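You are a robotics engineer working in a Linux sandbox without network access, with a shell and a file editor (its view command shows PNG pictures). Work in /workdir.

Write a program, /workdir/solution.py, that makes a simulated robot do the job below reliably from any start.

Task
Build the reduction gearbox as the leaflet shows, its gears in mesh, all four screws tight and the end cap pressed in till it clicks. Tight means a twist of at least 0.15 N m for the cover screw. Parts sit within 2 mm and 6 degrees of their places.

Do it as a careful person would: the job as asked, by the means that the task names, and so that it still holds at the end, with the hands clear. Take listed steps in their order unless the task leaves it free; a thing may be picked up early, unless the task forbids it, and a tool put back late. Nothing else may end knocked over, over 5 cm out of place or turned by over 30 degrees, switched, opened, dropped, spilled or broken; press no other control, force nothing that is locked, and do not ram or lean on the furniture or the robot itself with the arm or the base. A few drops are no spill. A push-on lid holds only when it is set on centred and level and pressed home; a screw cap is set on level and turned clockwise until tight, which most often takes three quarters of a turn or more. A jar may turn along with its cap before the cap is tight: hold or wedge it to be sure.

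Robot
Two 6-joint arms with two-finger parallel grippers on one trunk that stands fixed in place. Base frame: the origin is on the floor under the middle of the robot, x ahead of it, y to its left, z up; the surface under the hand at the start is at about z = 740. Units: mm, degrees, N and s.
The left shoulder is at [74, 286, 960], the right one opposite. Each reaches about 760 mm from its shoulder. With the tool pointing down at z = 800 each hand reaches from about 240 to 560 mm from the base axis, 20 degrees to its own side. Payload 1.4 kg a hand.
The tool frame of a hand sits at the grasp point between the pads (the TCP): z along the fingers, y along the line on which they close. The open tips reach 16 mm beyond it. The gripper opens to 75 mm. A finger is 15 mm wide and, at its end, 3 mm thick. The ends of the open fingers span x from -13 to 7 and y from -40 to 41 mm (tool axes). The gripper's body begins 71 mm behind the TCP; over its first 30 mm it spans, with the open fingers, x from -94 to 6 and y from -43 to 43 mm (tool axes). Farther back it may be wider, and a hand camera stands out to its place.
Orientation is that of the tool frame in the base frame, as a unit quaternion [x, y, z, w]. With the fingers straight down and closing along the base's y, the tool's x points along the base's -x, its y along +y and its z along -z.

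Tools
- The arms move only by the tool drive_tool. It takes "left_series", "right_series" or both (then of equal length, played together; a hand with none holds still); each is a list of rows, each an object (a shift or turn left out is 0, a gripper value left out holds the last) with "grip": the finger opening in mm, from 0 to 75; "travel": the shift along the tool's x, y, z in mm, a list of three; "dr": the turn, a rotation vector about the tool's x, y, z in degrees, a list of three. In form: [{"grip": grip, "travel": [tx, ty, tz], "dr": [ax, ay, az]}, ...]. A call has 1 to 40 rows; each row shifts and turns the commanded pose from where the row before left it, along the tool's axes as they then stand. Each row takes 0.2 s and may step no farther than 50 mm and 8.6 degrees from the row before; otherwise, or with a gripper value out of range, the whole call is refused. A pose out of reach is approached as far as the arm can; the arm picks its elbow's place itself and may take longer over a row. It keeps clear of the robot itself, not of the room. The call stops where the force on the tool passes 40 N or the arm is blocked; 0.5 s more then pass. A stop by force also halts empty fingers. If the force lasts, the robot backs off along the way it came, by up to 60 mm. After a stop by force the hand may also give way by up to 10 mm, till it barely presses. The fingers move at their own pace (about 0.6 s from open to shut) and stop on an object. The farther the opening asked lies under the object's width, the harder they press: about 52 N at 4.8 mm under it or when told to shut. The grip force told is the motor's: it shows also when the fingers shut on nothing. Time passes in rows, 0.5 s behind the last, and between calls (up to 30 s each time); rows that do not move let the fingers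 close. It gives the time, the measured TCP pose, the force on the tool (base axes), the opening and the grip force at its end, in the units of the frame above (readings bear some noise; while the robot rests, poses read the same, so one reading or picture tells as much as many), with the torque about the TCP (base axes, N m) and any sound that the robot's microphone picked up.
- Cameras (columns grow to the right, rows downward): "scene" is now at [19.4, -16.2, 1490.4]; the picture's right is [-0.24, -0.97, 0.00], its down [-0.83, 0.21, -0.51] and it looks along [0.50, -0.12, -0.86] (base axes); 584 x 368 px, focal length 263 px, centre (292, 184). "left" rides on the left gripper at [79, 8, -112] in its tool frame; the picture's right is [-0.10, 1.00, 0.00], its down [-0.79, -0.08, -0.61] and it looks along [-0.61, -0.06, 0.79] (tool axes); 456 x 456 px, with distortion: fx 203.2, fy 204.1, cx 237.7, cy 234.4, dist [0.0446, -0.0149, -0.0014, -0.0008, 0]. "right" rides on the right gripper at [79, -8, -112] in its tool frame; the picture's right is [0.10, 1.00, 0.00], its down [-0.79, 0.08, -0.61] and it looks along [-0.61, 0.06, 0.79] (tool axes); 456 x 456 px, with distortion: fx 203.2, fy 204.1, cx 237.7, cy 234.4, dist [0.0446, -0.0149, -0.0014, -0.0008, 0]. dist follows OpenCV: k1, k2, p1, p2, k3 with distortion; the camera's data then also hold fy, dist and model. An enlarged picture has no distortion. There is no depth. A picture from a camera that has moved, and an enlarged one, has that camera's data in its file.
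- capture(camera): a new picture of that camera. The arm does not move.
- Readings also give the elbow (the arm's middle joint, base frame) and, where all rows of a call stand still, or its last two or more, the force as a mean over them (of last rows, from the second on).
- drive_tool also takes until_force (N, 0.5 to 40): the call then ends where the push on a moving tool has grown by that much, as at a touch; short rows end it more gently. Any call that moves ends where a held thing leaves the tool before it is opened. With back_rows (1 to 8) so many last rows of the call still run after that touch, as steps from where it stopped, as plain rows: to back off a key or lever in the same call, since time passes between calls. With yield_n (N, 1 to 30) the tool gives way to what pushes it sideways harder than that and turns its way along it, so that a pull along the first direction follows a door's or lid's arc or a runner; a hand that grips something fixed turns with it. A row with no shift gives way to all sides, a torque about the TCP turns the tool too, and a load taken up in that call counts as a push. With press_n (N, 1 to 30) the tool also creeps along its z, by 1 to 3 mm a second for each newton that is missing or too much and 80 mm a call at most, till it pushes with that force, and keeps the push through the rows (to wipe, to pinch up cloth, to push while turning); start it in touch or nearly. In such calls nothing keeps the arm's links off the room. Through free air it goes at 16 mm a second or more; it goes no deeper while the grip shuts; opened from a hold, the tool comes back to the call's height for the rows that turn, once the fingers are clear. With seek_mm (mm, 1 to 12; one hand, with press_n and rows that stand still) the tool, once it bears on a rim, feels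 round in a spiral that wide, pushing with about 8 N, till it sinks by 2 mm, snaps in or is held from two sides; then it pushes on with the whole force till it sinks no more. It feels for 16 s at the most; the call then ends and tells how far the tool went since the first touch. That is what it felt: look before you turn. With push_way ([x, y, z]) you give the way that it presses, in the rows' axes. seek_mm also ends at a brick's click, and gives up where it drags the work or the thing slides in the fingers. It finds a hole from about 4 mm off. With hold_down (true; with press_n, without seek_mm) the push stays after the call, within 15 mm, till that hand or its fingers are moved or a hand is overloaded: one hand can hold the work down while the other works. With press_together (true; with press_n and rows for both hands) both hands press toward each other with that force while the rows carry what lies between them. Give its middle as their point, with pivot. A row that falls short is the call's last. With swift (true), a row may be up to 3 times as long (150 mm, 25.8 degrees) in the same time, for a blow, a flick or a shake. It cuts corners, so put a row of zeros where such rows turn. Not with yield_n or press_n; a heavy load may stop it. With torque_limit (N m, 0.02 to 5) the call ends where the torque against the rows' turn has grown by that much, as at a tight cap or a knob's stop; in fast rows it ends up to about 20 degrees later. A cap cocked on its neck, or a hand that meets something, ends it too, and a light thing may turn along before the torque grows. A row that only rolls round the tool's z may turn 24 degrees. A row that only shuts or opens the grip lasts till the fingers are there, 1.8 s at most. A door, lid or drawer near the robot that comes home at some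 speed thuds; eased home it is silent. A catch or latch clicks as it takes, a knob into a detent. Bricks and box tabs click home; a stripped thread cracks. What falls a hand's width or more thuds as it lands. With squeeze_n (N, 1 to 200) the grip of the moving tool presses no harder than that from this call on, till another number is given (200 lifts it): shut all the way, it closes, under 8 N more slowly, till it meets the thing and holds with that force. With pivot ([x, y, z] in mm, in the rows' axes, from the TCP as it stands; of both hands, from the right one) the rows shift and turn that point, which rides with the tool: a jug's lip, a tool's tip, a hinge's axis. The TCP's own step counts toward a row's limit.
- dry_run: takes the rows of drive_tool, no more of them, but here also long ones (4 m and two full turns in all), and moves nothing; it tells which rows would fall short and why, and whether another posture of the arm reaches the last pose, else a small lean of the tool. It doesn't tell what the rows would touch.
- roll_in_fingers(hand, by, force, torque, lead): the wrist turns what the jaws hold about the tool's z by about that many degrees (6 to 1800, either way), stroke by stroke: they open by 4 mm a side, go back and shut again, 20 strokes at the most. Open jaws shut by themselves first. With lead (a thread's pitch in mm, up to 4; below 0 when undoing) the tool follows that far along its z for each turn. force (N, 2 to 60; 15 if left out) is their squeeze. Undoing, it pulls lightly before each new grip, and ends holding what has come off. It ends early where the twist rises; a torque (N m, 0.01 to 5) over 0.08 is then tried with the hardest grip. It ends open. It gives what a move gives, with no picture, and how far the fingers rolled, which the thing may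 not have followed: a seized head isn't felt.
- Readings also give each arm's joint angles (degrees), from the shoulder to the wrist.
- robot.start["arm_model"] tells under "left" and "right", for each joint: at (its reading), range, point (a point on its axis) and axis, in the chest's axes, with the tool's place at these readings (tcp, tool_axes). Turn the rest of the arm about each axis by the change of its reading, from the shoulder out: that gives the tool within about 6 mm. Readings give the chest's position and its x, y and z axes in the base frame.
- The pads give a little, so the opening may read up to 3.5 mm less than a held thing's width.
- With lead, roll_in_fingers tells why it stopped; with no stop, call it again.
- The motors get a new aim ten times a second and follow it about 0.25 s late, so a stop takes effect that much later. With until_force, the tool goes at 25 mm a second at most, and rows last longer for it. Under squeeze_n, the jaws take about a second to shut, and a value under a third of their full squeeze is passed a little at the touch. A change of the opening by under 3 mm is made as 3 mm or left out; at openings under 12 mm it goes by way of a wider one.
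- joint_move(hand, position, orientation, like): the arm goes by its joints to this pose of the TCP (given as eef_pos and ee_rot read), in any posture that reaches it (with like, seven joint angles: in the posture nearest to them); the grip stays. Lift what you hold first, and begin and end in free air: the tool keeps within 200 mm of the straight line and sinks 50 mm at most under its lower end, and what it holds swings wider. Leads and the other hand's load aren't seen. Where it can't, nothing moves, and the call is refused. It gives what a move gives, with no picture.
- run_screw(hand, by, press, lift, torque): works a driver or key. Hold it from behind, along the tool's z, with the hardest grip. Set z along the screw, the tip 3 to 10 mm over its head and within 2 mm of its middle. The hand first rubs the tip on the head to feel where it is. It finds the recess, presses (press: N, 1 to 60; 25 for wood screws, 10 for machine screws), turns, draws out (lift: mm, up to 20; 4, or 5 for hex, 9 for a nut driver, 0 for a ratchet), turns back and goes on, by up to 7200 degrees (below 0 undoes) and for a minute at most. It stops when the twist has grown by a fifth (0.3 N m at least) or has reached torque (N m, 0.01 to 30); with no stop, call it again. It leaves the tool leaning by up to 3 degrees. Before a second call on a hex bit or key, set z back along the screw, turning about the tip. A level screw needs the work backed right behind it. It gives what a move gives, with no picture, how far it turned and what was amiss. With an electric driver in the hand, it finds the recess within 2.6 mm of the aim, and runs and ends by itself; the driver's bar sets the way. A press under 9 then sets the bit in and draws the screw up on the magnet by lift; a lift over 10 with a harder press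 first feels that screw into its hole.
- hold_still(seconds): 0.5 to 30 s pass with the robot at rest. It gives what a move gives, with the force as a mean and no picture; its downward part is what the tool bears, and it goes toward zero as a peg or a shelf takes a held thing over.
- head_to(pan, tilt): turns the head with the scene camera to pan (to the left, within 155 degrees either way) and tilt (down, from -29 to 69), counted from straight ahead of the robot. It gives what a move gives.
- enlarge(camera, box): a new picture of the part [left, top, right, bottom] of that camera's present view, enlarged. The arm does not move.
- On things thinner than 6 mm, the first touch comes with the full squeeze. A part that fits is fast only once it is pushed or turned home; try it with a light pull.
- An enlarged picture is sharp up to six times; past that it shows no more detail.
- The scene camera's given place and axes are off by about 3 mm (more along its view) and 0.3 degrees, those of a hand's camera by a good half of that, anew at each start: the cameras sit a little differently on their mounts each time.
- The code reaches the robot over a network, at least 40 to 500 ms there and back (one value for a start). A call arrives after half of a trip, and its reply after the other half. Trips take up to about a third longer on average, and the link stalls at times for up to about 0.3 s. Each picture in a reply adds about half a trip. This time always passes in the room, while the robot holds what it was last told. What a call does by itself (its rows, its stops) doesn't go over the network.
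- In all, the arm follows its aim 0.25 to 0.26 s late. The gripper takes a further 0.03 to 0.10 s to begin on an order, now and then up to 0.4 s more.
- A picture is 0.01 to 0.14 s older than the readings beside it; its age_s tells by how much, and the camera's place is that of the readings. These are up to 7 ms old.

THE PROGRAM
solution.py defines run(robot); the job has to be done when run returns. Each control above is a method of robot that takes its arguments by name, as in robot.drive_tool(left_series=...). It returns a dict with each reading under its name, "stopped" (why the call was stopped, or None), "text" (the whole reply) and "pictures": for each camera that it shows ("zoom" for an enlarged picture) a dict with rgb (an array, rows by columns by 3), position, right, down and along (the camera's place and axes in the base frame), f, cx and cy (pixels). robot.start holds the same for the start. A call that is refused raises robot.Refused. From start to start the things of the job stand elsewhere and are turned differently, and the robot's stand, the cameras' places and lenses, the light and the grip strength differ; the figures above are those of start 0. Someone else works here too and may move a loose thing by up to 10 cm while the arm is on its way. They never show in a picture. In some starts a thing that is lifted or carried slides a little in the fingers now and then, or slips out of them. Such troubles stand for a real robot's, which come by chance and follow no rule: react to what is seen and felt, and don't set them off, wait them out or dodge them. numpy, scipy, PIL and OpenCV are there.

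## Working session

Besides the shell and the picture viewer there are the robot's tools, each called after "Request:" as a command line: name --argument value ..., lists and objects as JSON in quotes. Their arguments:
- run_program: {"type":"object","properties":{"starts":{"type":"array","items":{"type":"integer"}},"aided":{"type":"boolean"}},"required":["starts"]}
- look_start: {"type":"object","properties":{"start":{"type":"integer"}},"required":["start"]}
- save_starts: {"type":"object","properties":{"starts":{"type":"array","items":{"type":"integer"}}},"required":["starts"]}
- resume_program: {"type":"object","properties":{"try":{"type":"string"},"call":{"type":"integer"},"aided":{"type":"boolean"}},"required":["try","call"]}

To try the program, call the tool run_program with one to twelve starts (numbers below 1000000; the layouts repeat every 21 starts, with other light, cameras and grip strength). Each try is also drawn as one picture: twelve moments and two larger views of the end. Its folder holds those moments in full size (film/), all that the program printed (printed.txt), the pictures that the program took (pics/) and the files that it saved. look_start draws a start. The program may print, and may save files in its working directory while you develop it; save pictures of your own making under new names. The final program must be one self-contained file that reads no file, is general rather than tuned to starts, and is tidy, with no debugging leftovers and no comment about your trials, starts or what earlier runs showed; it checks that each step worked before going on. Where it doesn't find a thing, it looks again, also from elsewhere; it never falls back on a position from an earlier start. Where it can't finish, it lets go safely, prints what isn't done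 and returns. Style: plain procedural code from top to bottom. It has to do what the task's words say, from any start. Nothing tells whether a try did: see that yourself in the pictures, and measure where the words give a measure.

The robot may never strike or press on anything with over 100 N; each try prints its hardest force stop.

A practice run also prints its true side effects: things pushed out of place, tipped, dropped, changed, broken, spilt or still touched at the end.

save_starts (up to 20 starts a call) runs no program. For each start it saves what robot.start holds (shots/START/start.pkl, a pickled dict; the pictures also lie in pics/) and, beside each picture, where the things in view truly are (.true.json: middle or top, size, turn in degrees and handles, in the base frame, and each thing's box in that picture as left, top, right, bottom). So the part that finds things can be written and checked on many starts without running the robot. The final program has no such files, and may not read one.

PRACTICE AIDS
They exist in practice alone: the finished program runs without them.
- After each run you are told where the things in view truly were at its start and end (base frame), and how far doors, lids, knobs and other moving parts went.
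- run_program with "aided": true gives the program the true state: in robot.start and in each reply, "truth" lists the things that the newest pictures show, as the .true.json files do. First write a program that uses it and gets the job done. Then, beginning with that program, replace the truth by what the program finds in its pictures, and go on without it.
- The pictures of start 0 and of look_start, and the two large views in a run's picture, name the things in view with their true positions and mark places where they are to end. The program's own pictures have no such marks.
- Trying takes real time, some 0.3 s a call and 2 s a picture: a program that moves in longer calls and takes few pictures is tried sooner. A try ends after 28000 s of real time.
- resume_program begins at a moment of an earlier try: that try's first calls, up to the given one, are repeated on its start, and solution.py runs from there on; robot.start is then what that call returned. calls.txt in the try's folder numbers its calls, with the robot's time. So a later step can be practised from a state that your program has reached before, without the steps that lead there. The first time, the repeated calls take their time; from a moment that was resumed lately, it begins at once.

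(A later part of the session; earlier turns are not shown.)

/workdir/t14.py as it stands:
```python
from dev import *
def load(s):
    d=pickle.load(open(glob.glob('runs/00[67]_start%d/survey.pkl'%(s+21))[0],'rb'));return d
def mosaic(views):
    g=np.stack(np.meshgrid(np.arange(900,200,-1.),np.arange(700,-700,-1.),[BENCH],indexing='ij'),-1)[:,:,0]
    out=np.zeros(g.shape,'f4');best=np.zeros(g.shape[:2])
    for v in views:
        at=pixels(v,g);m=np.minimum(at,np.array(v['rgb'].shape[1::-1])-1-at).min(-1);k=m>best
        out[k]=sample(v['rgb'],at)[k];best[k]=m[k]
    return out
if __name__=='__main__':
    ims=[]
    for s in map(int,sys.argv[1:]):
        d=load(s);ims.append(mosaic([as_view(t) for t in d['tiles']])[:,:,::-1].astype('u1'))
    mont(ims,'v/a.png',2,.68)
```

```bash
cd /workdir && cat src/7_steps.py src/9_run.py; cat tests/log.py; cat t31.py; cat dev.py ed.py lg.py
```

```text
# ---------------------------------------------------------------- building parts in

PITCH, THREAD = 1.25, 8.1   # of the screws, and how far they go into the housing
TIGHT = 0.25                # the twist that ends their turning, in N m
LAG = 2.7                   # a part that stays so far over its aim has been stopped
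CLEAR = BENCH + 92          # fingertips are clear of the gearbox at this height
SLAB = (6, 6, 1.5, 0.3, 0.3, 2)

# How far over its seat a part is held last, lined up first and last, and sunk.
DESCENTS = {"floor bearing": (5, (62, 10), (4.5,)), "shaft": (0, (62, 16), (8, 3, -1)), "cover": (0, (50, 12), (4, -1)),
            "end bearing": (11, (48, 37), (27, 17, 9)), "middle bearing": (11, (40, 16), (9,)),
            "screw": (THREAD, (34, 19), (12, 8)), "cap": (3, (35, 9), (4, 1.5))}
# What to try in turn where a part is stopped: shifts along and across the fingers, and a turn for gear teeth.
NUDGES = [(0, 0, 0), (0, 0, 9), (1.3, 0, -9), (-1.3, 0, 17), (0, 1.3, 4), (0, -1.3, -4), (2.4, 0, 13), (-2.4, 0, -13)]
# How far aside, above and leaning a part may seem to be when it is home, and when it has entered its seat.
HOME = {"bearing": (3, 1.6, 4), "cover": (5, 4, 2.5), "screw": (3, 2.2, 5), "cap": (3, 2, 4),
        **dict.fromkeys(SHAFTS, (4, 3.5, 5))}
ENTERED = {**HOME, **dict.fromkeys(("bearing", "screw", "cap"), (3, 11, 15))}


def sight(hand, seat):
    """The pose of a seat as the hand finds it now. The held cover hides the housing from the hand
    camera, so for the cover the head camera tells how the two lie to each other."""
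    kind, pose = holding(hand)
    if kind != "cover":
        return look_at_gearbox(hand, 8) @ seat
    seen = look("scene", SHAPES["cover"], [pose], 12, SLAB)
    require(seen is not None, "the cover isn't seen over the housing")
    return pose @ inv(seen) @ state["housing"]["pose"] @ seat


def align(hand, seat, height, tolerance):
    """Brings the held thing to a height over its seat in the gearbox. Gives the seat's pose as seen."""
    for count in range(5):
        seen = sight(hand, seat)
        miss = (raised(seen, height) - holding(hand)[1])[:3, 3]
        if count == 4 or norm(miss[:2]) < tolerance and abs(miss[2]) < 3:
            return seen
        move(hand, [raised(seen, height) @ state["held"][hand][1]], step=12)


def sink(hand, seen, heights, back):
    """Lowers the held thing toward its seat through some heights. Where it is stopped, the hand wiggles
    it on a spiral, and a gear also to and fro. Tells whether it got down; if not, it is lifted back."""
    thing, grasp = state["held"][hand]
    for height in heights:
        aim = raised(seen, height)
        move(hand, [aim @ grasp], step=3)
        if (holding(hand)[1] - aim)[2, 3] > LAG:
            angles = np.radians(np.arange(1, 25) * 45)
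            spiral = np.minimum(angles / 3, 3.5)[:, None] * np.c_[np.cos(angles), np.sin(angles), 0 * angles]
            turns = turn(Z, 13 * np.sin(angles / 2) * (thing["kind"] in SHAFTS))
            move(hand, [*(frame(spiral) @ aim @ turns @ grasp), aim @ grasp], start=aim @ grasp)
            if (holding(hand)[1] - aim)[2, 3] > LAG + 1.5:
                move(hand, [raised(seen, back) @ grasp], step=6, start=aim @ grasp)
                return False
    return True


def insert(hand, seat, descent):
    """Carries the held part to the gearbox, lowers it into a seat and lets it go."""
    _, (first, last), heights = descent
    kind = holding(hand)[0]
    travel(hand, raised(state["housing"]["pose"] @ seat @ state["held"][hand][1], first))
    look_in_hand(hand)
    if kind != "cover":
        look_at_gearbox(hand, 20)
    align(hand, seat, first, 2.5)
    for along, across, angle in NUDGES:
        side = tool(hand)[:3, 1] * [1, 1, 0]
        shift = frame((along * np.cross(side, Z) + across * side) @ state["housing"]["pose"][:3, :3])
        seen = align(hand, shift @ seat @ turn(Z, angle * (kind in SHAFTS)), last, 0.7)
        if sink(hand, seen, heights, last + 2):
            return let_go(hand, 2.5 if kind == "bearing" else 4, max(CLEAR - apply(tool(hand), 16 * Z)[2], 25))
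        look_in_hand(hand)
    raise Trouble(f"the {kind} doesn't go in")


def offset(thing, seat):
    """How a part lies to a seat: aside, above and leaning."""
    pose = inv(state["housing"]["pose"] @ seat) @ thing["pose"]
    return np.array([norm(pose[:2, 3]), pose[2, 3], lean(pose)])


def lies_in(thing, seat, tolerances):
    return np.all(offset(thing, seat) < tolerances[thing["kind"]]) and offset(thing, seat)[1] > -6


def inspect(hand, thing):
    """Measures how a part lies in the gearbox. Gives its pose as the hand finds it."""
    kind, expected = thing["kind"], inv(state["housing"]["pose"]) @ thing["pose"]
    if kind == "cover":
        gearbox, spread = state["housing"]["pose"], (6, 6, 5, 4, 4, 2)
    else:
        gearbox, spread = look_at_gearbox(hand, 10, (kind, thing["pose"])), (2, 2, 4, 5, 5, 0.01)
    guesses = [gearbox @ raised(expected, rise) for rise in (0, -4, -9)]
    seen = look(hand, SHAPES[kind], guesses, 7, spread, heights=obstacles(thing)[0])
    if seen is None:
        forget(thing)
    require(seen is not None, f"the {kind} isn't seen in its seat")
    thing["pose"] = state["housing"]["pose"] @ inv(gearbox) @ seen
    return seen


def press(thing, seat, forces):
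    """Presses a bearing or the cap home with the fingertips, harder each time till it clicks."""
    kind, pose = thing["kind"], state["housing"]["pose"] @ seat
    (costs,), (grasps,) = grasp_costs(kind, [raised(pose, 7)], 0, obstacles(thing), PRESSING_HOLDS)
    costs += np.repeat([0.5 * (hand in state["parked"]) for hand in SIDE], len(TILTS))
    require(np.isfinite(costs.min()), f"the {kind} can't be reached for pressing")
    hand, grasp = list(SIDE)[costs.argmin() // len(TILTS)], seat @ grasps[costs.argmin()]
    clear = max(CLEAR - apply(state["housing"]["pose"] @ grasp, 16 * Z)[2], 25)
    travel(hand, raised(state["housing"]["pose"] @ grasp, clear), grip=PRESSING_HOLDS[kind][0]["width"])
    for height in (clear, 12, 7):
        aim = look_at_gearbox(hand, 20 if height == clear else 8, (kind, thing["pose"])) @ grasp
        command = raised(aim, height)
        move(hand, [command], step=12)
    for force in forces:
        command, start = straining(hand, aim, np.r_[-force * Z, 0, 0, 0]), command
        heard = state["heard"]
        if drive(hand, [command], step=4, rest=2, start=start)["stopped"]:
            command = None
        if command is None or state["heard"] != heard:
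            break
    move(hand, [raised(aim, clear)], step=12, start=command)
    set_grip(hand, 45)
    thing["pose"] = raised(pose, 2)
    inspect(hand, thing)


def plan_strokes(foot, maps):
    """The hand, its grasp and the run of angles that turn a screw best."""
    plans = []
    for hand in SIDE:
        angles = heading(foot - arm_base(hand)) + np.arange(120, -121, -10)
        for tilt in (15, 22, 28, 35):
            grasp = frame(-2 * X) @ hold(13, 18, tilt)["pose"]
            poses = frame(foot) @ turn(Z, angles) @ grasp
            fine = np.isfinite(effort(hand, poses, 13, 5, maps)) & (room(hand, poses) > 14)
            stroke = max((run[good] for run, good in zip(*(np.split(each, np.flatnonzero(~fine)) for each in (angles, fine)))), key=len)
            plans.append((len(stroke) - tilt / 5 - (hand in state["parked"]), hand, grasp, stroke))
    return max(plans, key=lambda plan: plan[0])[1:]


def tighten(thing, seat):
    """Turns a screw by its head, stroke by stroke, till two strokes running end at the tightening twist."""
    hand, grasp, angles = plan_strokes(apply(state["housing"]["pose"], seat[:3, 3]), obstacles(thing))
    require(len(angles) > 6, "the screw can't be reached for turning")

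    def at(angle, sunk=0.0):
        return frame(np.r_[foot[:2], max(foot[2] - sunk, bottom)]) @ turn(Z, angle) @ grasp

    def arc(first, last):
        return np.linspace(first, last, int(abs(last - first) / 22) + 2)[1:]

    foot, bottom = thing["pose"][:3, 3], -np.inf
    travel(hand, raised(at(angles[len(angles) // 2]), 28), grip=23)
    foot = inspect(hand, thing)[:3, 3]
    bottom, heights = foot[2] - offset(thing, seat)[1], obstacles(thing)[0]
    move(hand, [raised(at(angle), 14) for angle in arc(angles[len(angles) // 2], angles[0])], swift=True)
    move(hand, [raised(at(angles[0]), 9)])
    turned = stops = strokes = 0
    while stops < 2 and turned < (THREAD / PITCH + 2.5) * 360 and strokes < 60:
        seen = look(hand, SHAPES["screw"], [frame(foot)], 5, (2, 2, 0.3, 0.3, 0.3, 0.01), heights=heights)
        require(seen is not None, "the screw isn't seen in its hole")
        foot, strokes = seen[:3, 3], strokes + 1
        for _ in range(2):
            if norm((at(angles[0]) - tool(hand))[:3, 3]) > 1.1:
                move(hand, [at(angles[0])], step=8)
        poses = [at(angle, (angles[0] - angle) / 360 * PITCH) for angle in arc(angles[0], angles[-1])]
        stopped = drive(hand, poses, grip=0, start=at(angles[0]), swift=not stops, torque_limit=TIGHT)["stopped"]
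        swept = (angles[0] - heading((tool(hand) @ inv(grasp))[:3, 0]) + 20) % 360 - 20
        if opening(hand) > 6:
            turned, stops = turned + swept, stops + 1 if "torque" in str(stopped) else 0
            foot = foot - Z * swept / 360 * PITCH
        move(hand, [at(angle) for angle in arc(angles[0] - swept, angles[0])], grip=23, swift=True,
             start=None if stopped else poses[-1])
    move(hand, [raised(at(angle), 28) for angle in np.r_[angles[0], arc(angles[0], angles[len(angles) // 2])]], swift=True)
    thing["pose"] = state["housing"]["pose"] @ seat
    inspect(hand, thing)
    require(stops == 2, "the screw doesn't get tight")


# ---------------------------------------------------------------- the steps

def awkwardness(poses, maps):
    """How ill places of the housing suit the work of the two arms."""
    points = apply(poses, [(x, 0, 0) for x in POCKETS] + [(x, y, 0) for x, y in SCREW_HOLES])
    far = np.array([norm((points - arm_base(hand))[..., :2], axis=-1) for hand in SIDE])
    pockets, screws = np.maximum(far[..., :3] - 505, 0) / 60, np.maximum(far[..., 3:].min(0) - 490, 0) / 30
    return (pockets ** 2).sum((0, 2)) + (screws ** 2).sum(1)


def lifting_cost(poses, maps):
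    """What it costs to take the cover from places on the bench to the housing."""
    seats = state["housing"]["pose"] @ frame(FLANGE * Z) @ turn(Z, np.array([0, 180]))
    putting = grasp_costs("cover", seats, 2.5, maps)[0].min(0)
    return (2 * grasp_costs("cover", poses, 6, maps)[0] + putting - putting.min()).min(1)


def prepare():
    """Calibrates the arms, and slides the housing to where both can work on it."""
    calibrate()
    for _ in range(3):
        if relocate(state["housing"], awkwardness):
            calibrate()


def install(kind, seats, descent):
    """Builds a part in at one of some seats, from wherever it lies now, and checks that it is home."""
    seats = [seat for seat in seats if not any(other in SHAFTS and kind in SHAFTS and np.allclose(seat[:2, 3], taken[:2, 3])
                                               for other, taken in state["built"])]
    if not loose(kind) or state["unsure"] and len(loose(kind)) < wanted()[kind]:
        scan(kind)
    require(loose(kind), f"no {kind} is found")
    thing = loose(kind)[0]
    seat = min(seats, key=lambda seat: offset(thing, seat)[0])
    if not lies_in(thing, seat, ENTERED):
        if kind == "cover":
            while relocate(thing, lifting_cost):
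                survey(head_tiles())
                require(loose(kind), "the cover isn't found")
                thing = loose(kind)[0]
            find_housing()
        rise = descent[0]
        plan = fetch(loose(kind), [state["housing"]["pose"] @ raised(seat, rise) for seat in seats])
        thing, seat = plan["thing"], raised(inv(state["housing"]["pose"]) @ plan["target"], -rise)
        insert(plan["hand"], seat, descent)
        inspect(plan["hand"], thing)
        require(lies_in(thing, seat, ENTERED), f"the {kind} has missed its seat")
    if kind == "screw":
        tighten(thing, seat)
    elif kind == "cap":
        press(thing, seat, (10, 18, 26))
    elif kind == "bearing" and (seat[2, 3] > FLANGE or not lies_in(thing, seat, HOME)):
        press(thing, seat, (7,))
    require(lies_in(thing, seat, HOME), f"the {kind} isn't home")
    forget(thing)
    state["built"].append((kind, seat))


def find_housing():
    """Measures the open gearbox with the head camera."""
    for hand in SIDE:
        park(hand)
    seen = look("scene", gearbox_shape(), [state["housing"]["pose"]], 15, SLAB)
    require(seen is not None, "the gearbox isn't seen where it was")
    state["housing"]["pose"] = standing(*apply(seen, Z * FLANGE)[:2], heading(seen[:3, 0]))


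def free_hands():
    """Puts down what a hand still holds."""
    for hand in SIDE:
        if state["held"][hand] and opening(hand) > 5:
            with suppress(Trouble):
                put_away(hand)
        if state["held"][hand]:
            forget(state["held"][hand][0])
            state["held"][hand] = None
            set_grip(hand, opening(hand) + 10)


def persist(step, *arguments):
    """Does a step; after a trouble it frees the hands, looks at the bench again and starts over.
    Gives the last trouble if the step still fails."""
    state["unsure"], state["shunned"] = False, []
    for attempt in range(6):
        try:
            if attempt and step is not prepare:
                survey(head_tiles())
            return step(*arguments)
        except Trouble as trouble:
            last = trouble
            state["shunned"] += [tool(hand) for hand in SIDE if hand not in state["parked"]]
            state["unsure"] = True
            free_hands()
    return last


def run(robot):
    def seats(height, *places):
        return [frame([x, y, height]) for x, y in places]

    ends = (POCKETS[0], 0), (POCKETS[2], 0)
    steps = [("housing", prepare)]
    steps += [("floor bearing", install, "bearing", seats(POCKET_FLOOR, (x, 0)), DESCENTS["floor bearing"]) for x in POCKETS]
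    steps += [("output shaft", install, "output", seats(POCKET_FLOOR, *ends), DESCENTS["shaft"]),
              ("cluster gear", install, "cluster", seats(POCKET_FLOOR, (0, 0)), DESCENTS["shaft"]),
              ("input pinion", install, "pinion", seats(POCKET_FLOOR, *ends), DESCENTS["shaft"]),
              ("cover", install, "cover", seats(FLANGE, (0, 0)), DESCENTS["cover"])]
    steps += [("cover bearing", install, "bearing", seats(FLANGE + 6, (x, 0)), DESCENTS["end bearing" if x else "middle bearing"])
              for x in POCKETS]
    steps += [("screw", install, "screw", seats(FLANGE - THREAD, hole), DESCENTS["screw"]) for hole in SCREW_HOLES]
    steps += [("end cap", install, "cap", seats(FLANGE + 14, (0, 0)), DESCENTS["cap"])]

    wake(robot)
    while steps:
        trouble = persist(*steps[0][1:])
        if trouble:
            print(f"Stopped because {trouble}. Not done: {', '.join(step[0] for step in steps)}.")
            break
        del steps[0]
    for hand in SIDE:
        with suppress(Trouble):
            park(hand)


# ======== practice-only logging
import pickle, time, os, traceback, gzip
np.set_printoptions(suppress=True, precision=2, linewidth=200)
DEV = {"n": 0, "fits": [], "step": -1, "resume": None, "until": 99, "troubles": 0}
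def log(*a): print("[%d %.0fs]" % (DEV["n"], state.get("read", {}).get("clock", 0)), *a, file=open("log.txt", "a"))
def wrap(f):
    old = globals()[f.__name__[1:]]
    globals()[f.__name__[1:]] = lambda *a, **k: f(old, *a, **k)
def _trouble(self, *a):
    DEV["troubles"] += 1
    log("TROUBLE", *a, "<", [fr.name for fr in traceback.extract_stack()[:-1] if fr.name[0] not in "_<" and "solution" in fr.filename][::-1][:6])
    Exception.__init__(self, *a)
Trouble.__init__ = _trouble
@wrap
def _call(old, control, **k):
    DEV["n"] += 1
    r = old(control, **k)
    if r.get("heard"): log("HEARD", r["heard"])
    if r.get("stopped"): log("STOP", r["stopped"][:90])
    return r
@wrap
def _enlarged(old, *a):
    v = old(*a); v["n"] = DEV["n"]; return v
@wrap
def _fit(old, view, model, pose, *a, **k):
    r = old(view, model, pose, *a, **k)
    if "n" in view:
        kind = [n for n, m in SHAPES.items() if m is model]
        DEV["fits"].append((view["n"], kind[0] if kind else list(state["built"]) if "parts" in model else model, view["pose"], view["f"], view["centre"], r[0], r[1], pose, np.packbits(view["free"] > 0.5) if not DEV["fits"] or DEV["fits"][-1][0] != view["n"] else None))
    return r
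def save(name):
    keep = {k: v for k, v in state.items() if k != "robot"}
    keep["read"] = {k: v for k, v in state["read"].items() if k != "pictures"}
    keep["lens"] = {k: dict(v, rgb=np.zeros(v["rgb"].shape[:2] + (0,)), free=None) for k, v in state["lens"].items()}
    pickle.dump((DEV["n"], keep), gzip.open("%s.pkl.gz" % name, "wb", compresslevel=1))
def restore(robot, path):
    DEV["n"], keep = pickle.load(gzip.open(path, "rb"))
    state.update(keep, robot=robot)
    state["read"].update({k: v for k, v in robot.start.items() if k != "pictures"})
def dump(): pickle.dump(DEV["fits"], open("fits.pkl", "wb"))
@wrap
def _wake(old, robot):
    if DEV["resume"]: restore(robot, "/workdir/runs/%s/step%d.pkl.gz" % DEV["resume"])
    else: old(robot)
@wrap
def _persist(old, step, *a):
    DEV["step"] += 1
    if DEV["resume"] and DEV["step"] < DEV["resume"][1]: return None
    if DEV["step"] > DEV["until"]: return "enough"
    save("step%d" % DEV["step"]); log("==== STEP", DEV["step"], *a[:1])
    try: return old(step, *a)
    finally: dump()
def guarded(f):
    def run(robot):
        try: f(robot)
        except Exception: log(traceback.format_exc()); print(traceback.format_exc()[-300:])
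        finally: dump(); log("END built", len(state["built"]), "troubles", DEV["troubles"])
    return run
run = guarded(run)
def F(hand, what=""):
    r = state["read"]; log(what, "at", tool(hand)[:3, 3].round(1), "F", r[hand + "_contact_force"], "T", r[hand + "_wrist_torque"], "open", opening(hand), r[hand + "_grip_force"])
def rel(pose, H=None):
    H = state["housing"]["pose"] if H is None else H
    p = inv(H) @ pose
    return "%s lean %.1f" % (p[:3, 3].round(2), lean(p))
def snap(hand, size=1.0):
    c = tool(hand) @ state["mount"][hand]; w = dict(state["lens"][hand], pose=c)
    enlarged(hand, w, pixels(w, apply(tool(hand), [0, 0, 16])), size); log(" snap")
@wrap
def _look(old, hand, model, poses, *a, **k):
    r = old(hand, model, poses, *a, **k)
    log("   look", hand[0], ([n for n, m in SHAPES.items() if m is model] + ["gearbox"])[0], "q %.2f" % max(f[6] for f in DEV["fits"][-3:] if f[0] == DEV["n"]), None if r is None else untwist(inv(poses[0]) @ r).round(1))
    return r
@wrap
def _sink(old, hand, seen, heights, back):
    for h in heights:
        ok = old(hand, seen, [h], back); log("  sink", h, "ok" if ok else "BLOCKED", rel(holding(hand)[1], seen), state["read"][hand + "_contact_force"])
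        if not ok: return False
    return True
@wrap
def _align(old, hand, seat, height, *a, **k):
    r = old(hand, seat, height, *a, **k); log("  aligned", height, rel(holding(hand)[1], r)); return r
@wrap
def _plan_carry(old, thing, *a, **k):
    t = time.process_time(); p = old(thing, *a, **k)
    log(" plan", thing["kind"], thing["pose"][:3, 3].round(), "lean %.0f" % lean(thing["pose"]), p["hand"], "cost %.2f" % p["cost"], "final" if p["final"] else "stage %s lean %.0f" % (p["target"][:3, 3].round(), lean(p["target"])),
        "w", p["width"], "gap", p["gap"], "tilts %.0f %.0f" % tuple(np.degrees(np.arcsin(-(q @ p["grasp"])[2, 0])) for q in (thing["pose"], p["target"])), "%.1fs" % (time.process_time() - t))
    return p
@wrap
def _plan_slide(old, thing, *a):
    t = time.process_time(); p = old(thing, *a)
    if np.isfinite(p["cost"]): log(" SLIDE plan", thing["kind"], p["hand"], "%.1f" % p["cost"], p["path"][0][:2, 3].round(), "->", p["path"][-1][:2, 3].round(), "yaw %.0f -> %.0f" % tuple(heading(p["path"][k][:3, 0]) for k in (0, -1)), "w", p["width"], "at", p["grasp"][:2, 3].round(), "tilt %.0f" % (180 - lean(p["grasp"])), [t["kind"] for t in p["in way"]], "%.1fs" % (time.process_time() - t))
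    else: log(" SLIDE plan none")
    return p
@wrap
def _pick(old, plan):
    log(" PICK", plan["thing"]["kind"], plan["hand"])
    old(plan)
    log("  picked", opening(plan["hand"]), state["read"][plan["hand"] + "_grip_force"], untwist(inv(plan["grasp"]) @ state["held"][plan["hand"]][1]).round(1))
@wrap
def _straining(old, hand, pose, load):
    log("   strain", load.round(1), "at", tool(hand)[:3, 3].round(1), "aim-here", (pose - tool(hand))[:3, 3].round(1), untwist(pose @ inv(tool(hand)))[5].round(1), "F", state["read"][hand + "_contact_force"], "open", opening(hand))
    return old(hand, pose, load)
@wrap
def _survey(old, tiles):
    t = time.process_time(); old(tiles)
    log(" SURVEY %.0fs" % (time.process_time() - t), "yaw %.1f" % heading(state["housing"]["pose"][:3, 0]), " ".join("%s%s%s" % (t["kind"][:3], middle_of(t["kind"], t["pose"])[:2].round().astype(int), "L%.0f" % lean(t["pose"]) if lean(t["pose"]) > 3 else "") for t in state["things"]))
@wrap
def _scan(old, kind):
    log(" SCAN", kind); old(kind); log(" scanned", [t["pose"][:3, 3].round() for t in loose(kind)])
@wrap
def _solve_offsets(old, s):
    r = old(s); log("   offsets", s[-1][0], state["offsets"][s[-1][0]].round(1), "misses", r[1].round(1)); return r
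@wrap
def _inspect(old, hand, thing):
    r = old(hand, thing); log("  INSPECT", thing["kind"], rel(thing["pose"])); return r
@wrap
def _plan_strokes(old, foot, maps):
    r = old(foot, maps); log("  strokes", r[0], "tilt %.0f" % (180 - lean(r[1])), "range", 10 * len(r[2]) - 10); return r
@wrap
def _set_down(old, hand, target):
    log(" SET DOWN", target[:3, 3].round(), "lean %.0f" % lean(target)); old(hand, target)
@wrap
def _drive(old, hand, poses, *a, **k):
    if len(poses) == 25 and state["held"][hand]: log("   WIGGLE from", (tool(hand) - poses[-1])[:3, 3].round(1))
    r = old(hand, poses, *a, **k)
    if "torque_limit" in k: log("   stroke", (inv(tool(hand)) @ poses[-1])[:3, 3].round(1), "z %.1f" % poses[-1][2, 3], opening(hand), r[hand + "_wrist_torque"][2])
    return r
from layouts import *
def skewed():
    out=[]
    for skew in np.arange(-160,181,20):
        c,s=abs(np.cos(np.radians(skew))),abs(np.sin(np.radians(skew)))
        for height in (20,12,6):
            if height==20 and s>.7: continue
            for tilt in (-15,0,15,28,36,43):
                h=hold(15 if height==20 else min(13*c+24*s,25),-4.7+(20-height)*.21,tilt,0,frame(Z*height)@turn(Y,-78)@turn(Z,skew),3);h['id']=(int(skew),height,tilt);out.append(h)
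    return out
W=skewed()
for st in ('031_63/step12','031_70/step14','031_77/step14'):
    load_state(st);state['shunned']=[]
    for th in loose('screw'):
        maps=obstacles(th);p=th['pose'];t=time.time()
        c=np.array([effort('right',(p@w['pose'])[None],w['width'],4,maps)[0] for w in W])
        print(st,p[:3,3].round(),[(W[k]['id'],round(float(c[k]),1)) for k in np.argsort(c)[:6] if np.isfinite(c[k])],'%.1fs'%(time.time()-t))
"Development helpers: loads the program's parts without its run()."
import glob,pickle,sys,time
for _f in sorted(glob.glob('/workdir/src/[0-8]*.py')): exec(compile(open(_f).read(),_f,'exec'))
from mont import mont
np.set_printoptions(suppress=True,precision=2,linewidth=170)
def draw(view,items,k=1,gamma=.7):
    im=(255*(np.clip(view['rgb'][:,:,::-1],0,255)/255)**gamma).astype('u1')
    im=cv2.resize(im,None,fx=k,fy=k,interpolation=cv2.INTER_CUBIC)
    for kind,pose in items:
        _,at,n,pol=visible_edges(view,SHAPES[kind] if isinstance(kind,str) else kind,pose)
        for u,s in zip((at+.5)*k-.5,in_sight(view,at)):
            if abs(u).max()<5000: cv2.circle(im,tuple((u*16).astype(int)),9,(0,255,255) if s else (255,0,255),-1,cv2.LINE_AA,4)
    return im

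import gzip
def log(*a): print(*a)
def load_state(p):
    n,k=pickle.load(gzip.open(glob.glob('/workdir/runs/'+p.replace('_','_start',1)+'.pkl.gz')[0],'rb'));state.update(k);return n
import json,os
def zoom_files(run):
    ns=[int(l.split()[0]) for l in open(run+'/calls.txt') if 'enlarge' in l];fs=sorted(glob.glob(run+'/pics/*_zoom.png'),key=lambda f:int(os.path.basename(f).split('_')[0]))
    return dict(zip(ns[::-1],fs[::-1]))
def saved_view(run,n):
    f=zoom_files('/workdir/runs/'+run.replace('_','_start'))[n];j=json.load(open(f[:-4]+'.json'));j['rgb']=cv2.imread(f)[:,:,::-1];return as_view(j)
"sub(file, old, new): exact single replacement in src/"
import glob
def sub(n,old,new):
    f=glob.glob('/workdir/src/%s_*.py'%n)[0] if isinstance(n,int) else n
    s=open(f).read();assert s.count(old)==1,(f,s.count(old),old[:60]);open(f,'w').write(s.replace(old,new))
def between(n,a,b,new):
    f=glob.glob('/workdir/src/%s_*.py'%n)[0] if isinstance(n,int) else n
    s=open(f).read();assert s.count(a)==1,(f,s.count(a),a);i=s.index(a);j=s.index(b,i+1) if b else len(s);open(f,'w').write(s[:i]+new+s[j:])
"python lg.py 031_63 [from_step]: the notable lines of a log"
import sys,re
for r in [a for a in sys.argv[1:] if '_' in a]:
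    first=([int(a) for a in sys.argv[1:] if '_' not in a]+[0])[0];step=0;out=[];strokes=0
    print('#####',r)
    for l in open('runs/%s/log.txt'%r.replace('_','_start')):
        l=l.rstrip();m=re.search(r'STEP (\d+)',l)
        if m: step=int(m[1])
        if step<first: continue
        if 'stroke [' in l: strokes+=1;continue
        if 'torque grew' in l: out[-1]+=' |%d:T'%strokes;strokes=0;continue
        q=re.search(r'look . \w+ q (\S+)',l)
        p=re.search(r' plan .* cost (\S+) (\w+)',l)
        if m: out.append(re.sub(r'==== ','',l))
        elif q and (float(q[1])<.55 or 'None' in l) or p and (float(p[1])>2.5 or p[2]!='final') or re.search('TROUBLE|STOP|WIGGLE|BLOCKED|SLIDE|SCAN|scanned|HEARD|END|Traceback|Error|SET DOWN',l) or 'SURVEY' in l and '-s' in sys.argv:
            out.append('  '+re.sub(r"\s+"," ",re.sub(r" < \[.*",lambda m:' <'+','.join(w for w in re.findall(r'\w+',m[0]) if w not in('require','persist','run','install')),l))[:170])
    s=''
    for o in out: s+=(' ' if o[0]=='[' and s and s.split('\n')[-1][:1]=='[' else '\n')+o
    print(s.strip())
```

```bash
cd /workdir && cat layouts.py show.py build.py; ls runs/031_start63 | head -40; python lg.py 031_63 031_70 031_77 031_81
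```

```text
"Offline states of the 20 surveyed layouts: python layouts.py [n...] rebuilds and checks them."
from dev import *
from t14 import load
NAME={'gearbox housing':'housing','gearbox cover':'cover','sealed bearing':'bearing','end cap':'cap','cluster gear shaft':'cluster','input pinion shaft':'pinion'}
def kind_of(n): return NAME.get(n) or ('output' if 'output' in n else 'screw' if 'screw' in n else None)
def layout(s):
    state.clear();state.update(pickle.load(gzip.open('/workdir/v/layout%d.pkl.gz'%s,'rb')));state.update(ready=set(SIDE),shunned=[])
def picture(marks=(),k=.6):
    h=obstacles()[1];im=cv2.applyColorMap(np.clip((h-BENCH)*2.5+40*(h>BENCH),0,255).astype('u1'),cv2.COLORMAP_JET);im[(h<=BENCH)]=(60,60,60);im[state['mat']&(h<=BENCH)]=(200,200,200)
    for kind,pose,c in marks:
        cv2.polylines(im,[cv2.convexHull(cell(apply(pose,SHAPES[kind]['points'])).astype('i4'))],True,c,2)
    for hnd in SIDE: cv2.circle(im,tuple(cell(arm_base(hnd)).astype(int).tolist()),478,(0,0,0),1)
    return cv2.resize(im[100:660,100:1300],None,fx=k,fy=k,interpolation=cv2.INTER_AREA)
if __name__=='__main__':
  for s in (map(int,sys.argv[1:]) if len(sys.argv)>1 else range(20)):
    d=load(s);t=time.time();state.clear()
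    state['ruled out']=[];state.update(things=[],built=[],parked=set(),ready=set(SIDE),shunned=[],housing={"kind":"housing","pose":standing(500,0,90)},held=dict.fromkeys(SIDE),offsets=dict.fromkeys(SIDE,np.zeros(6)))
    state['head error']=np.eye(4)
    tiles=[as_view(p) for p in d['tiles']];hv=as_view(d['housing'])
    H=find_slab(stitch(tiles),SHAPES['housing']);H6,q6=fit(hv,SHAPES['housing'],H,(20,20,20,3,3,3))
    tr=[t for t in d['truth'] if 'housing' in t['name']][0];state['head error']=standing(*tr['centre'][:2],heading(H6[:3,0]))@inv(H6)
    survey(tiles);things=state['things']
    o='%d %.1fs'%(s,time.time()-t);used=set();E=[]
    for tr in d['truth']:
        k=kind_of(tr['name'])
        if not k: continue
        c=[(norm((middle_of(k,th['pose'])-tr['centre'])[:2]),i) for i,th in enumerate(things) if th['kind']==k]
        e,i=min(c) if c else (99,-1)
        if e>9: o+=' MISS %s %s'%(k,tr['centre'])
        else:
            used.add(i);E.append(e)
            if abs(lean(things[i]['pose'])-tr['tilt'])>6: o+=' LEAN %s %.0f/%d'%(k,lean(things[i]['pose']),tr['tilt'])
    for i,th in enumerate(things):
        if i not in used: o+=' EXTRA %s %s'%(th['kind'],middle_of(th['kind'],th['pose']).round())
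    print(o,'err %.1f'%max(E))
    pickle.dump(dict(state),gzip.open('v/layout%d.pkl.gz'%s,'wb',compresslevel=1))
"python show.py RUNDIR n1 n2 ... : overlays the best fits of these calls' pictures -> v/a.png"
from dev import *
import os
def files(run):
    ns=[int(l.split()[0]) for l in open(run+'/calls.txt') if 'enlarge' in l];fs=sorted(glob.glob(run+'/pics/*_zoom.png'),key=lambda f:int(os.path.basename(f).split('_')[0]))
    return dict(zip(ns[::-1],fs[::-1]))
def model(m):
    if isinstance(m,list): state['built']=m;return gearbox_shape()
    return m
def overlay(run,n,k=1,F=None):
    F=F if F is not None else pickle.load(open(run+'/fits.pkl','rb'))
    f=files(run)[n]
    rgb=cv2.imread(f)[:,:,::-1].astype('f4');mine=[x for x in F if x[0]==n];best={}
    for x in mine:
        key=x[1] if isinstance(x[1],str) else 'other'
        if key not in best or x[6]>=best[key][6]-.03: best[key]=x
    if not mine: im=cv2.resize((255*(rgb[:,:,::-1]/255)**.7).astype('u1'),None,fx=k,fy=k)
    else:
        x=mine[0];view=dict(rgb=rgb,pose=x[2],f=x[3],centre=x[4],free=np.ones(rgb.shape[:2],'f4'),floor=-np.inf)
        im=draw(view,[(model(b[1]),b[5]) for b in best.values()],k)
    cv2.putText(im,'%d '%n+' '.join('%s %.2f'%(key,b[6]) for key,b in best.items()),(4,14),0,.5,(255,255,255),1,cv2.LINE_AA)
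    return im
if __name__=='__main__':
    ims=[];k=1;cols=4
    for a in sys.argv[1:]:
        if a[0]=='k': k=float(a[1:])
        elif a[0]=='c': cols=int(a[1:])
        elif '_' in a: run=glob.glob('runs/'+a.replace('_','_start'))[0]
        elif '-' in a:
            lo,hi=map(int,a.split('-'));ims+=[overlay(run,n,k) for n in range(lo,hi+1) if n in files(run)]
        else: ims.append(overlay(run,int(a),k))
    mont(ims,'v/a.png',cols,1)
"python build.py [extra files]: joins src/*.py (and practice-only files) into solution.py"
import glob,sys
parts=sorted(glob.glob('/workdir/src/[0-9]*.py'))+sys.argv[1:]
open('/workdir/solution.py','w').write(''.join(open(f).read() for f in parts))
calls.txt
film
film.png
fits.pkl
log.txt
pics
printed.txt
solution.py
step0.pkl.gz
step1.pkl.gz
step10.pkl.gz
step11.pkl.gz
step12.pkl.gz
step2.pkl.gz
step3.pkl.gz
step4.pkl.gz
step5.pkl.gz
step6.pkl.gz
step7.pkl.gz
step8.pkl.gz
step9.pkl.gz
##### 031_63
[2 1s] STEP 0
  [30 65s] SLIDE plan housing right 3.8 [483. -68.] -> [423. -48.] yaw 87 -> 87 w 11 at [-0. 42.] tilt 0 ['bearing'] 5.0s
  [40 91s] SET DOWN [ 379. -561. 740.] lean 0
  [46 100s] SLIDE plan housing right 1.8 [483. -68.] -> [423. -48.] yaw 87 -> 87 w 11 at [-0. 42.] tilt 0 [] 6.0s
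[89 192s] STEP 1 bearing [120 235s] STEP 2 bearing [145 268s] STEP 3 bearing [173 292s] STEP 4 output
  [181 311s] STOP stopped in row 4 (left hand): the held thing left the tool; the commanded pose is now the
  [181 311s] TROUBLE stopped in row 4 (left hand): the held thing left the tool; the commanded pose is now the measured one <move,travel,insert
[218 358s] STEP 5 cluster [247 395s] STEP 6 pinion [276 429s] STEP 7 cover
  [276 429s] SLIDE plan cover right 4.0 [ 617. -387.] -> [ 577. -367.] yaw 104 -> 119 w 8.5 at [62. -6.] tilt 28 [] 4.9s
  [278 442s] plan cover [ 617. -387. 740.] lean 0 right cost 2.86 final w 42 gap 6 tilts 42 42 0.2s
  [282 450s] look r cover q 0.09 None
  [282 450s] TROUBLE the cover isn't where it was <pick,fetch
  [289 456s] SLIDE plan cover right 4.0 [ 617. -387.] -> [ 577. -367.] yaw 104 -> 119 w 8.5 at [62. -6.] tilt 28 [] 4.9s
[336 530s] STEP 8 bearing
  [348 550s] look l gearbox q 0.16 None
  [348 550s] TROUBLE the gearbox isn't seen where it was <look_at_gearbox,insert
  [348 550s] SET DOWN [410. 152. 740.] lean 0
  [373 586s] look l gearbox q 0.48 [-0.1 0. 2.3 -0.2 0.1 -0.1]
  [375 588s] look l gearbox q 0.48 [-0.5 -0.6 2.6 -0.2 0.2 -0.1]
  [376 588s] look l gearbox q 0.52 [-0.2 -0.1 2.7 -0.2 0.2 0. ]
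  [378 591s] look l gearbox q 0.52 [ 0. -0.1 2. -0.2 0.2 0. ]
[400 624s] STEP 9 bearing
  [415 648s] look l gearbox q 0.21 None
  [415 648s] TROUBLE the gearbox isn't seen where it was <look_at_gearbox,insert
  [415 648s] SET DOWN [410. 152. 740.] lean 0
  [441 685s] look l gearbox q 0.21 None
  [441 685s] TROUBLE the gearbox isn't seen where it was <look_at_gearbox,insert
  [441 685s] SET DOWN [410. 152. 740.] lean 0
[494 754s] STEP 10 bearing [535 809s] STEP 11 screw
  [544 821s] STOP stopped in row 5 (right hand): the held thing left the tool; the commanded pose is now the
  [544 821s] TROUBLE stopped in row 5 (right hand): the held thing left the tool; the commanded pose is now the measured one <move,travel,insert
  [552 827s] plan screw [ 479. -298. 743.] lean 78 right cost 3.25 final w 13 gap 6 tilts 36 -42 2.1s
  [552 827s] plan screw [ 512. -371. 743.] lean 79 right cost 3.99 final w 13 gap 6 tilts 16 -63 1.8s
  [552 827s] plan screw [ 380. -436. 743.] lean 78 left cost inf final w 13 gap 6 tilts -77 0 0.5s
  [552 827s] plan screw [ 595. -559. 743.] lean 78 left cost inf final w 13 gap 6 tilts -78 0 0.4s
  [558 855s] WIGGLE from [ 5.4 -184.6 -87.1] |11:T |1:T
[645 990s] STEP 12 screw
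  [645 990s] plan screw [ 512. -371. 743.] lean 79 right cost 3.98 stage [ 491. -270. 744.] lean 79 w 13 gap 6 tilts 1 1 2.6s
  [645 990s] plan screw [ 380. -436. 743.] lean 78 left cost inf final w 13 gap 6 tilts -77 0 0.4s
  [645 990s] plan screw [ 595. -559. 743.] lean 78 left cost inf final w 13 gap 6 tilts -78 0 0.4s
  [653 1003s] SET DOWN [ 491. -270. 744.] lean 79
  [686 1042s] TROUBLE the screw has missed its seat <
  [702 1071s] STOP stopped in row 3 (right hand): the held thing left the tool; the commanded pose is now the
  [702 1071s] TROUBLE stopped in row 3 (right hand): the held thing left the tool; the commanded pose is now the measured one <move,travel,insert
  [710 1077s] SCAN screw
  [727 1131s] scanned [array([ 379., -435., 743.]), array([ 595., -559., 743.])]
  [727 1131s] plan screw [ 379. -435. 743.] lean 78 left cost inf final w 13 gap 6 tilts -78 0 0.4s
  [727 1131s] plan screw [ 595. -559. 743.] lean 79 left cost inf final w 13 gap 6 tilts -79 0 0.4s
  [727 1131s] TROUBLE the screw can't be grasped where it lies <fetch
  [734 1139s] SCAN screw
  [751 1191s] scanned [array([ 378., -435., 743.]), array([ 595., -559., 743.])]
  [751 1191s] plan screw [ 378. -435. 743.] lean 78 left cost inf final w 13 gap 6 tilts -78 0 0.4s
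  [751 1191s] plan screw [ 595. -559. 743.] lean 79 left cost inf final w 13 gap 6 tilts -79 0 0.4s
  [751 1191s] TROUBLE the screw can't be grasped where it lies <fetch
  [758 1199s] SCAN screw
  [775 1251s] scanned [array([ 379., -435., 743.]), array([ 595., -559., 743.])]
  [775 1251s] plan screw [ 379. -435. 743.] lean 78 left cost inf final w 13 gap 6 tilts -78 0 0.4s
  [775 1251s] plan screw [ 595. -559. 743.] lean 79 left cost inf final w 13 gap 6 tilts -79 0 0.4s
  [775 1251s] TROUBLE the screw can't be grasped where it lies <fetch
  [782 1260s] SCAN screw
  [799 1312s] scanned [array([ 380., -436., 743.]), array([ 595., -559., 743.])]
  [799 1312s] plan screw [ 380. -436. 743.] lean 78 left cost inf final w 13 gap 6 tilts -77 0 0.6s
  [799 1312s] plan screw [ 595. -559. 743.] lean 79 left cost inf final w 13 gap 6 tilts -79 0 0.6s
  [799 1312s] TROUBLE the screw can't be grasped where it lies <fetch
  [800 1320s] END built 11 troubles 12
##### 031_70
[2 1s] STEP 0
  [20 43s] SLIDE plan housing right 4.8 [ 487. -155.] -> [467. -55.] yaw 77 -> 107 w 11 at [-0. 42.] tilt 0 [] 3.4s
[68 165s] STEP 1 bearing [90 206s] STEP 2 bearing
  [90 206s] plan bearing [337. -89. 740.] lean 0 left cost inf final w 28 gap 6 tilts 0 0 0.3s
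  [93 221s] look l bearing q 0.00 None
  [93 221s] TROUBLE the bearing isn't where it was <pick,fetch
  [100 228s] plan bearing [337. -89. 740.] lean 0 left cost inf final w 28 gap 6 tilts 0 0 0.3s
[124 276s] STEP 3 bearing
  [124 276s] plan bearing [337. -89. 740.] lean 0 left cost inf final w 28 gap 6 tilts 0 0 0.4s
[143 311s] STEP 4 output [171 347s] STEP 5 cluster
  [198 391s] WIGGLE from [-0.3 -0.4 3.2]
[205 404s] STEP 6 pinion
  [226 444s] WIGGLE from [-0.3 -0.7 2.8]
  [228 452s] WIGGLE from [-0.2 -1.1 3.9]
[234 462s] STEP 7 cover
  [261 514s] WIGGLE from [-1.2 -1. 3.8]
  [263 522s] WIGGLE from [-1.5 -0.4 4.4]
[267 532s] STEP 8 bearing
  [303 586s] STOP stopped in row 6 (right hand): the force on the tool passed its limit at 40 N (the reading
[307 588s] STEP 9 bearing
  [334 637s] look l gearbox q 0.51 [ 0.4 -0.2 1.5 0.1 -0.2 0.1]
  [336 639s] look l gearbox q 0.50 [ 0.1 0.1 1.7 0.2 -0.2 -0.1]
[344 651s] STEP 10 bearing [376 701s] STEP 11 screw
  [403 752s] WIGGLE from [0.8 0.5 3.3] |11:T |1:T
[466 890s] STEP 12 screw
  [466 890s] plan screw [ 419. -341. 743.] lean 79 right cost 3.89 stage [315. 30. 744.] lean 79 w 13 gap 6 tilts -1 -1 2.5s
  [466 890s] plan screw [ 470. -425. 743.] lean 77 right cost 4.76 stage [ 446. -251. 743.] lean 77 w 13 gap 6 tilts -16 -16 2.5s
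  [474 910s] SET DOWN [315. 30. 744.] lean 79 |11:T |1:T
[564 1100s] STEP 13 screw
  [564 1100s] plan screw [ 470. -425. 743.] lean 77 right cost 4.92 stage [ 355. -110. 743.] lean 77 w 13 gap 6 tilts -16 -16 1.7s
  [572 1115s] SET DOWN [ 355. -110. 743.] lean 77 |13:T |1:T
  [670 1308s] TROUBLE the screw isn't home <
  [677 1317s] SCAN screw
  [683 1345s] scanned [array([483., 21., 783.]), array([ 508., -554., 742.])] |1:T |1:T
[700 1380s] STEP 14 screw
  [700 1380s] plan screw [ 508. -554. 742.] lean 76 left cost inf final w 13 gap 6 tilts -76 0 0.4s
  [700 1380s] TROUBLE the screw can't be grasped where it lies <fetch
  [707 1389s] SCAN screw
  [713 1418s] scanned [array([ 508., -554., 743.])]
  [713 1418s] plan screw [ 508. -554. 743.] lean 78 left cost inf final w 13 gap 6 tilts -77 0 0.7s
  [713 1418s] TROUBLE the screw can't be grasped where it lies <fetch
  [720 1425s] SCAN screw
  [726 1453s] scanned [array([ 507., -555., 742.])]
  [726 1453s] plan screw [ 507. -555. 742.] lean 76 left cost inf final w 13 gap 6 tilts -76 0 0.4s
  [726 1453s] TROUBLE the screw can't be grasped where it lies <fetch
  [733 1460s] SCAN screw
  [739 1489s] scanned [array([ 508., -554., 743.])]
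  [739 1489s] plan screw [ 508. -554. 743.] lean 78 left cost inf final w 13 gap 6 tilts -77 0 0.4s
  [739 1489s] TROUBLE the screw can't be grasped where it lies <fetch
  [746 1496s] SCAN screw
  [752 1526s] scanned [array([ 509., -555., 742.])]
  [752 1526s] plan screw [ 509. -555. 742.] lean 76 left cost inf final w 13 gap 6 tilts -76 0 0.4s
  [752 1526s] TROUBLE the screw can't be grasped where it lies <fetch
  [759 1532s] SCAN screw
  [765 1562s] scanned [array([ 508., -554., 742.])]
  [765 1562s] plan screw [ 508. -554. 742.] lean 76 left cost inf final w 13 gap 6 tilts -76 0 0.4s
  [765 1562s] TROUBLE the screw can't be grasped where it lies <fetch
  [766 1568s] END built 13 troubles 8
##### 031_77
[2 1s] STEP 0 [30 70s] STEP 1 bearing [53 111s] STEP 2 bearing [73 130s] STEP 3 bearing [99 153s] STEP 4 output
  [106 164s] STOP stopped in row 4 (left hand): the held thing left the tool; the commanded pose is now the
  [106 164s] TROUBLE stopped in row 4 (left hand): the held thing left the tool; the commanded pose is now the measured one <move,travel,insert
[134 200s] STEP 5 cluster [165 231s] STEP 6 pinion
  [188 256s] WIGGLE from [ 1.6 -4.1 3.3]
  [190 263s] WIGGLE from [ 6.2 -4. 6.5]
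  [192 270s] sink -1 BLOCKED [-7.18 -0.43 14.19] lean 1.2 [0.6, -0.8, -3.4]
[209 283s] STEP 7 cover
  [209 283s] SLIDE plan cover right 8.6 [656. -38.] -> [576. -78.] yaw 88 -> 58 w 8.5 at [-63. 3.] tilt 42 ['cap'] 4.2s
  [218 307s] SET DOWN [ 476. -423. 740.] lean 0
  [224 316s] SLIDE plan cover right 6.6 [656. -38.] -> [576. -78.] yaw 88 -> 58 w 8.5 at [-63. 3.] tilt 42 [] 4.6s
  [226 326s] look r cover q 0.37 None
  [226 326s] TROUBLE the cover isn't where it was <pick,slide,relocate
  [233 333s] SLIDE plan cover right 8.0 [656. -38.] -> [596. -38.] yaw 87 -> 42 w 8.5 at [-61. -10.] tilt 42 [] 4.2s
[292 429s] STEP 8 bearing [329 478s] STEP 9 bearing [365 515s] STEP 10 bearing [399 555s] STEP 11 screw |10:T |1:T [476 679s] STEP 12 screw
  [476 679s] plan screw [472. -86. 743.] lean 79 right cost 4.43 stage [ 413. -342. 744.] lean 79 w 13 gap 6 tilts -1 -1 1.8s |11:T |1:T
[550 805s] STEP 13 screw
  [550 805s] plan screw [472. -86. 743.] lean 79 right cost 4.43 stage [ 413. -342. 744.] lean 79 w 13 gap 6 tilts -1 -1 2.6s
  [550 805s] plan screw [ 528. -199. 744.] lean 78 left cost inf final w 13 gap 6 tilts -78 0 0.7s
  [561 829s] SET DOWN [ 413. -342. 744.] lean 79 |11:T |1:T
[649 978s] STEP 14 screw
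  [649 978s] plan screw [ 528. -199. 744.] lean 78 left cost inf final w 13 gap 6 tilts -78 0 0.4s
  [649 978s] TROUBLE the screw can't be grasped where it lies <fetch
  [656 984s] plan screw [ 528. -200. 744.] lean 78 left cost inf final w 13 gap 6 tilts -78 0 0.6s
  [656 984s] TROUBLE the screw can't be grasped where it lies <fetch
  [662 984s] plan screw [ 528. -199. 744.] lean 78 left cost inf final w 13 gap 6 tilts -78 0 0.4s
  [662 984s] TROUBLE the screw can't be grasped where it lies <fetch
  [668 984s] plan screw [ 528. -199. 744.] lean 78 left cost inf final w 13 gap 6 tilts -78 0 0.4s
  [668 984s] TROUBLE the screw can't be grasped where it lies <fetch
  [674 984s] plan screw [ 528. -199. 744.] lean 78 left cost inf final w 13 gap 6 tilts -78 0 0.4s
  [674 984s] TROUBLE the screw can't be grasped where it lies <fetch
  [680 984s] plan screw [ 528. -200. 744.] lean 78 left cost inf final w 13 gap 6 tilts -78 0 0.4s
  [680 984s] TROUBLE the screw can't be grasped where it lies <fetch
  [680 984s] END built 13 troubles 8
##### 031_81
[2 1s] STEP 0 [30 67s] STEP 1 bearing [55 110s] STEP 2 bearing [82 137s] STEP 3 bearing [110 167s] STEP 4 output [140 197s] STEP 5 cluster [168 229s] STEP 6 pinion [198 263s] STEP 7 cover
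  [198 263s] SLIDE plan cover right 4.0 [ 596. -389.] -> [ 536. -389.] yaw 93 -> 108 w 8.5 at [60. 10.] tilt 20 [] 5.2s
  [248 348s] WIGGLE from [-0.5 0. 3.4]
[253 358s] STEP 8 bearing [290 412s] STEP 9 bearing [330 464s] STEP 10 bearing [362 507s] STEP 11 screw |10:T |1:T [435 644s] STEP 12 screw
  [435 644s] plan screw [ 465. -241. 743.] lean 78 right cost 4.39 stage [ 370. -518. 743.] lean 78 w 13 gap 6 tilts 0 0 1.6s |12:T |1:T
[515 776s] STEP 13 screw
  [515 776s] plan screw [ 465. -241. 743.] lean 78 right cost 4.39 stage [ 370. -518. 743.] lean 78 w 13 gap 6 tilts 0 0 2.3s
  [515 776s] plan screw [ 576. -249. 743.] lean 79 right cost 4.76 stage [338. 112. 744.] lean 79 w 13 gap 6 tilts 27 27 2.2s
  [521 790s] SET DOWN [ 370. -518. 743.] lean 78 |11:T |1:T
[606 940s] STEP 14 screw
  [606 940s] plan screw [ 576. -249. 743.] lean 79 right cost 4.51 stage [341. 111. 744.] lean 79 w 13 gap 6 tilts 27 27 1.6s
  [612 951s] SET DOWN [341. 111. 744.] lean 79
  [632 986s] look l gearbox q 0.52 [-0.2 -0.1 -0.4 0. -0. 0.1]
  [634 991s] look l gearbox q 0.52 [ 0.5 -0.7 -0.5 -0.2 -0.2 0.5]
  [636 994s] look l gearbox q 0.53 [-0.1 0.2 -0.3 -0.3 -0.2 -0. ]
  [638 996s] look l gearbox q 0.51 [ 1. -0.2 0.2 -0.1 -0.1 0. ]
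  [640 998s] look l gearbox q 0.53 [-0.8 -1.1 -0.5 -0.2 -0.2 0.1] |11:T |1:T
[695 1097s] STEP 15 cap
  [727 1149s] HEARD snap
  [732 1160s] END built 15 troubles 0
```

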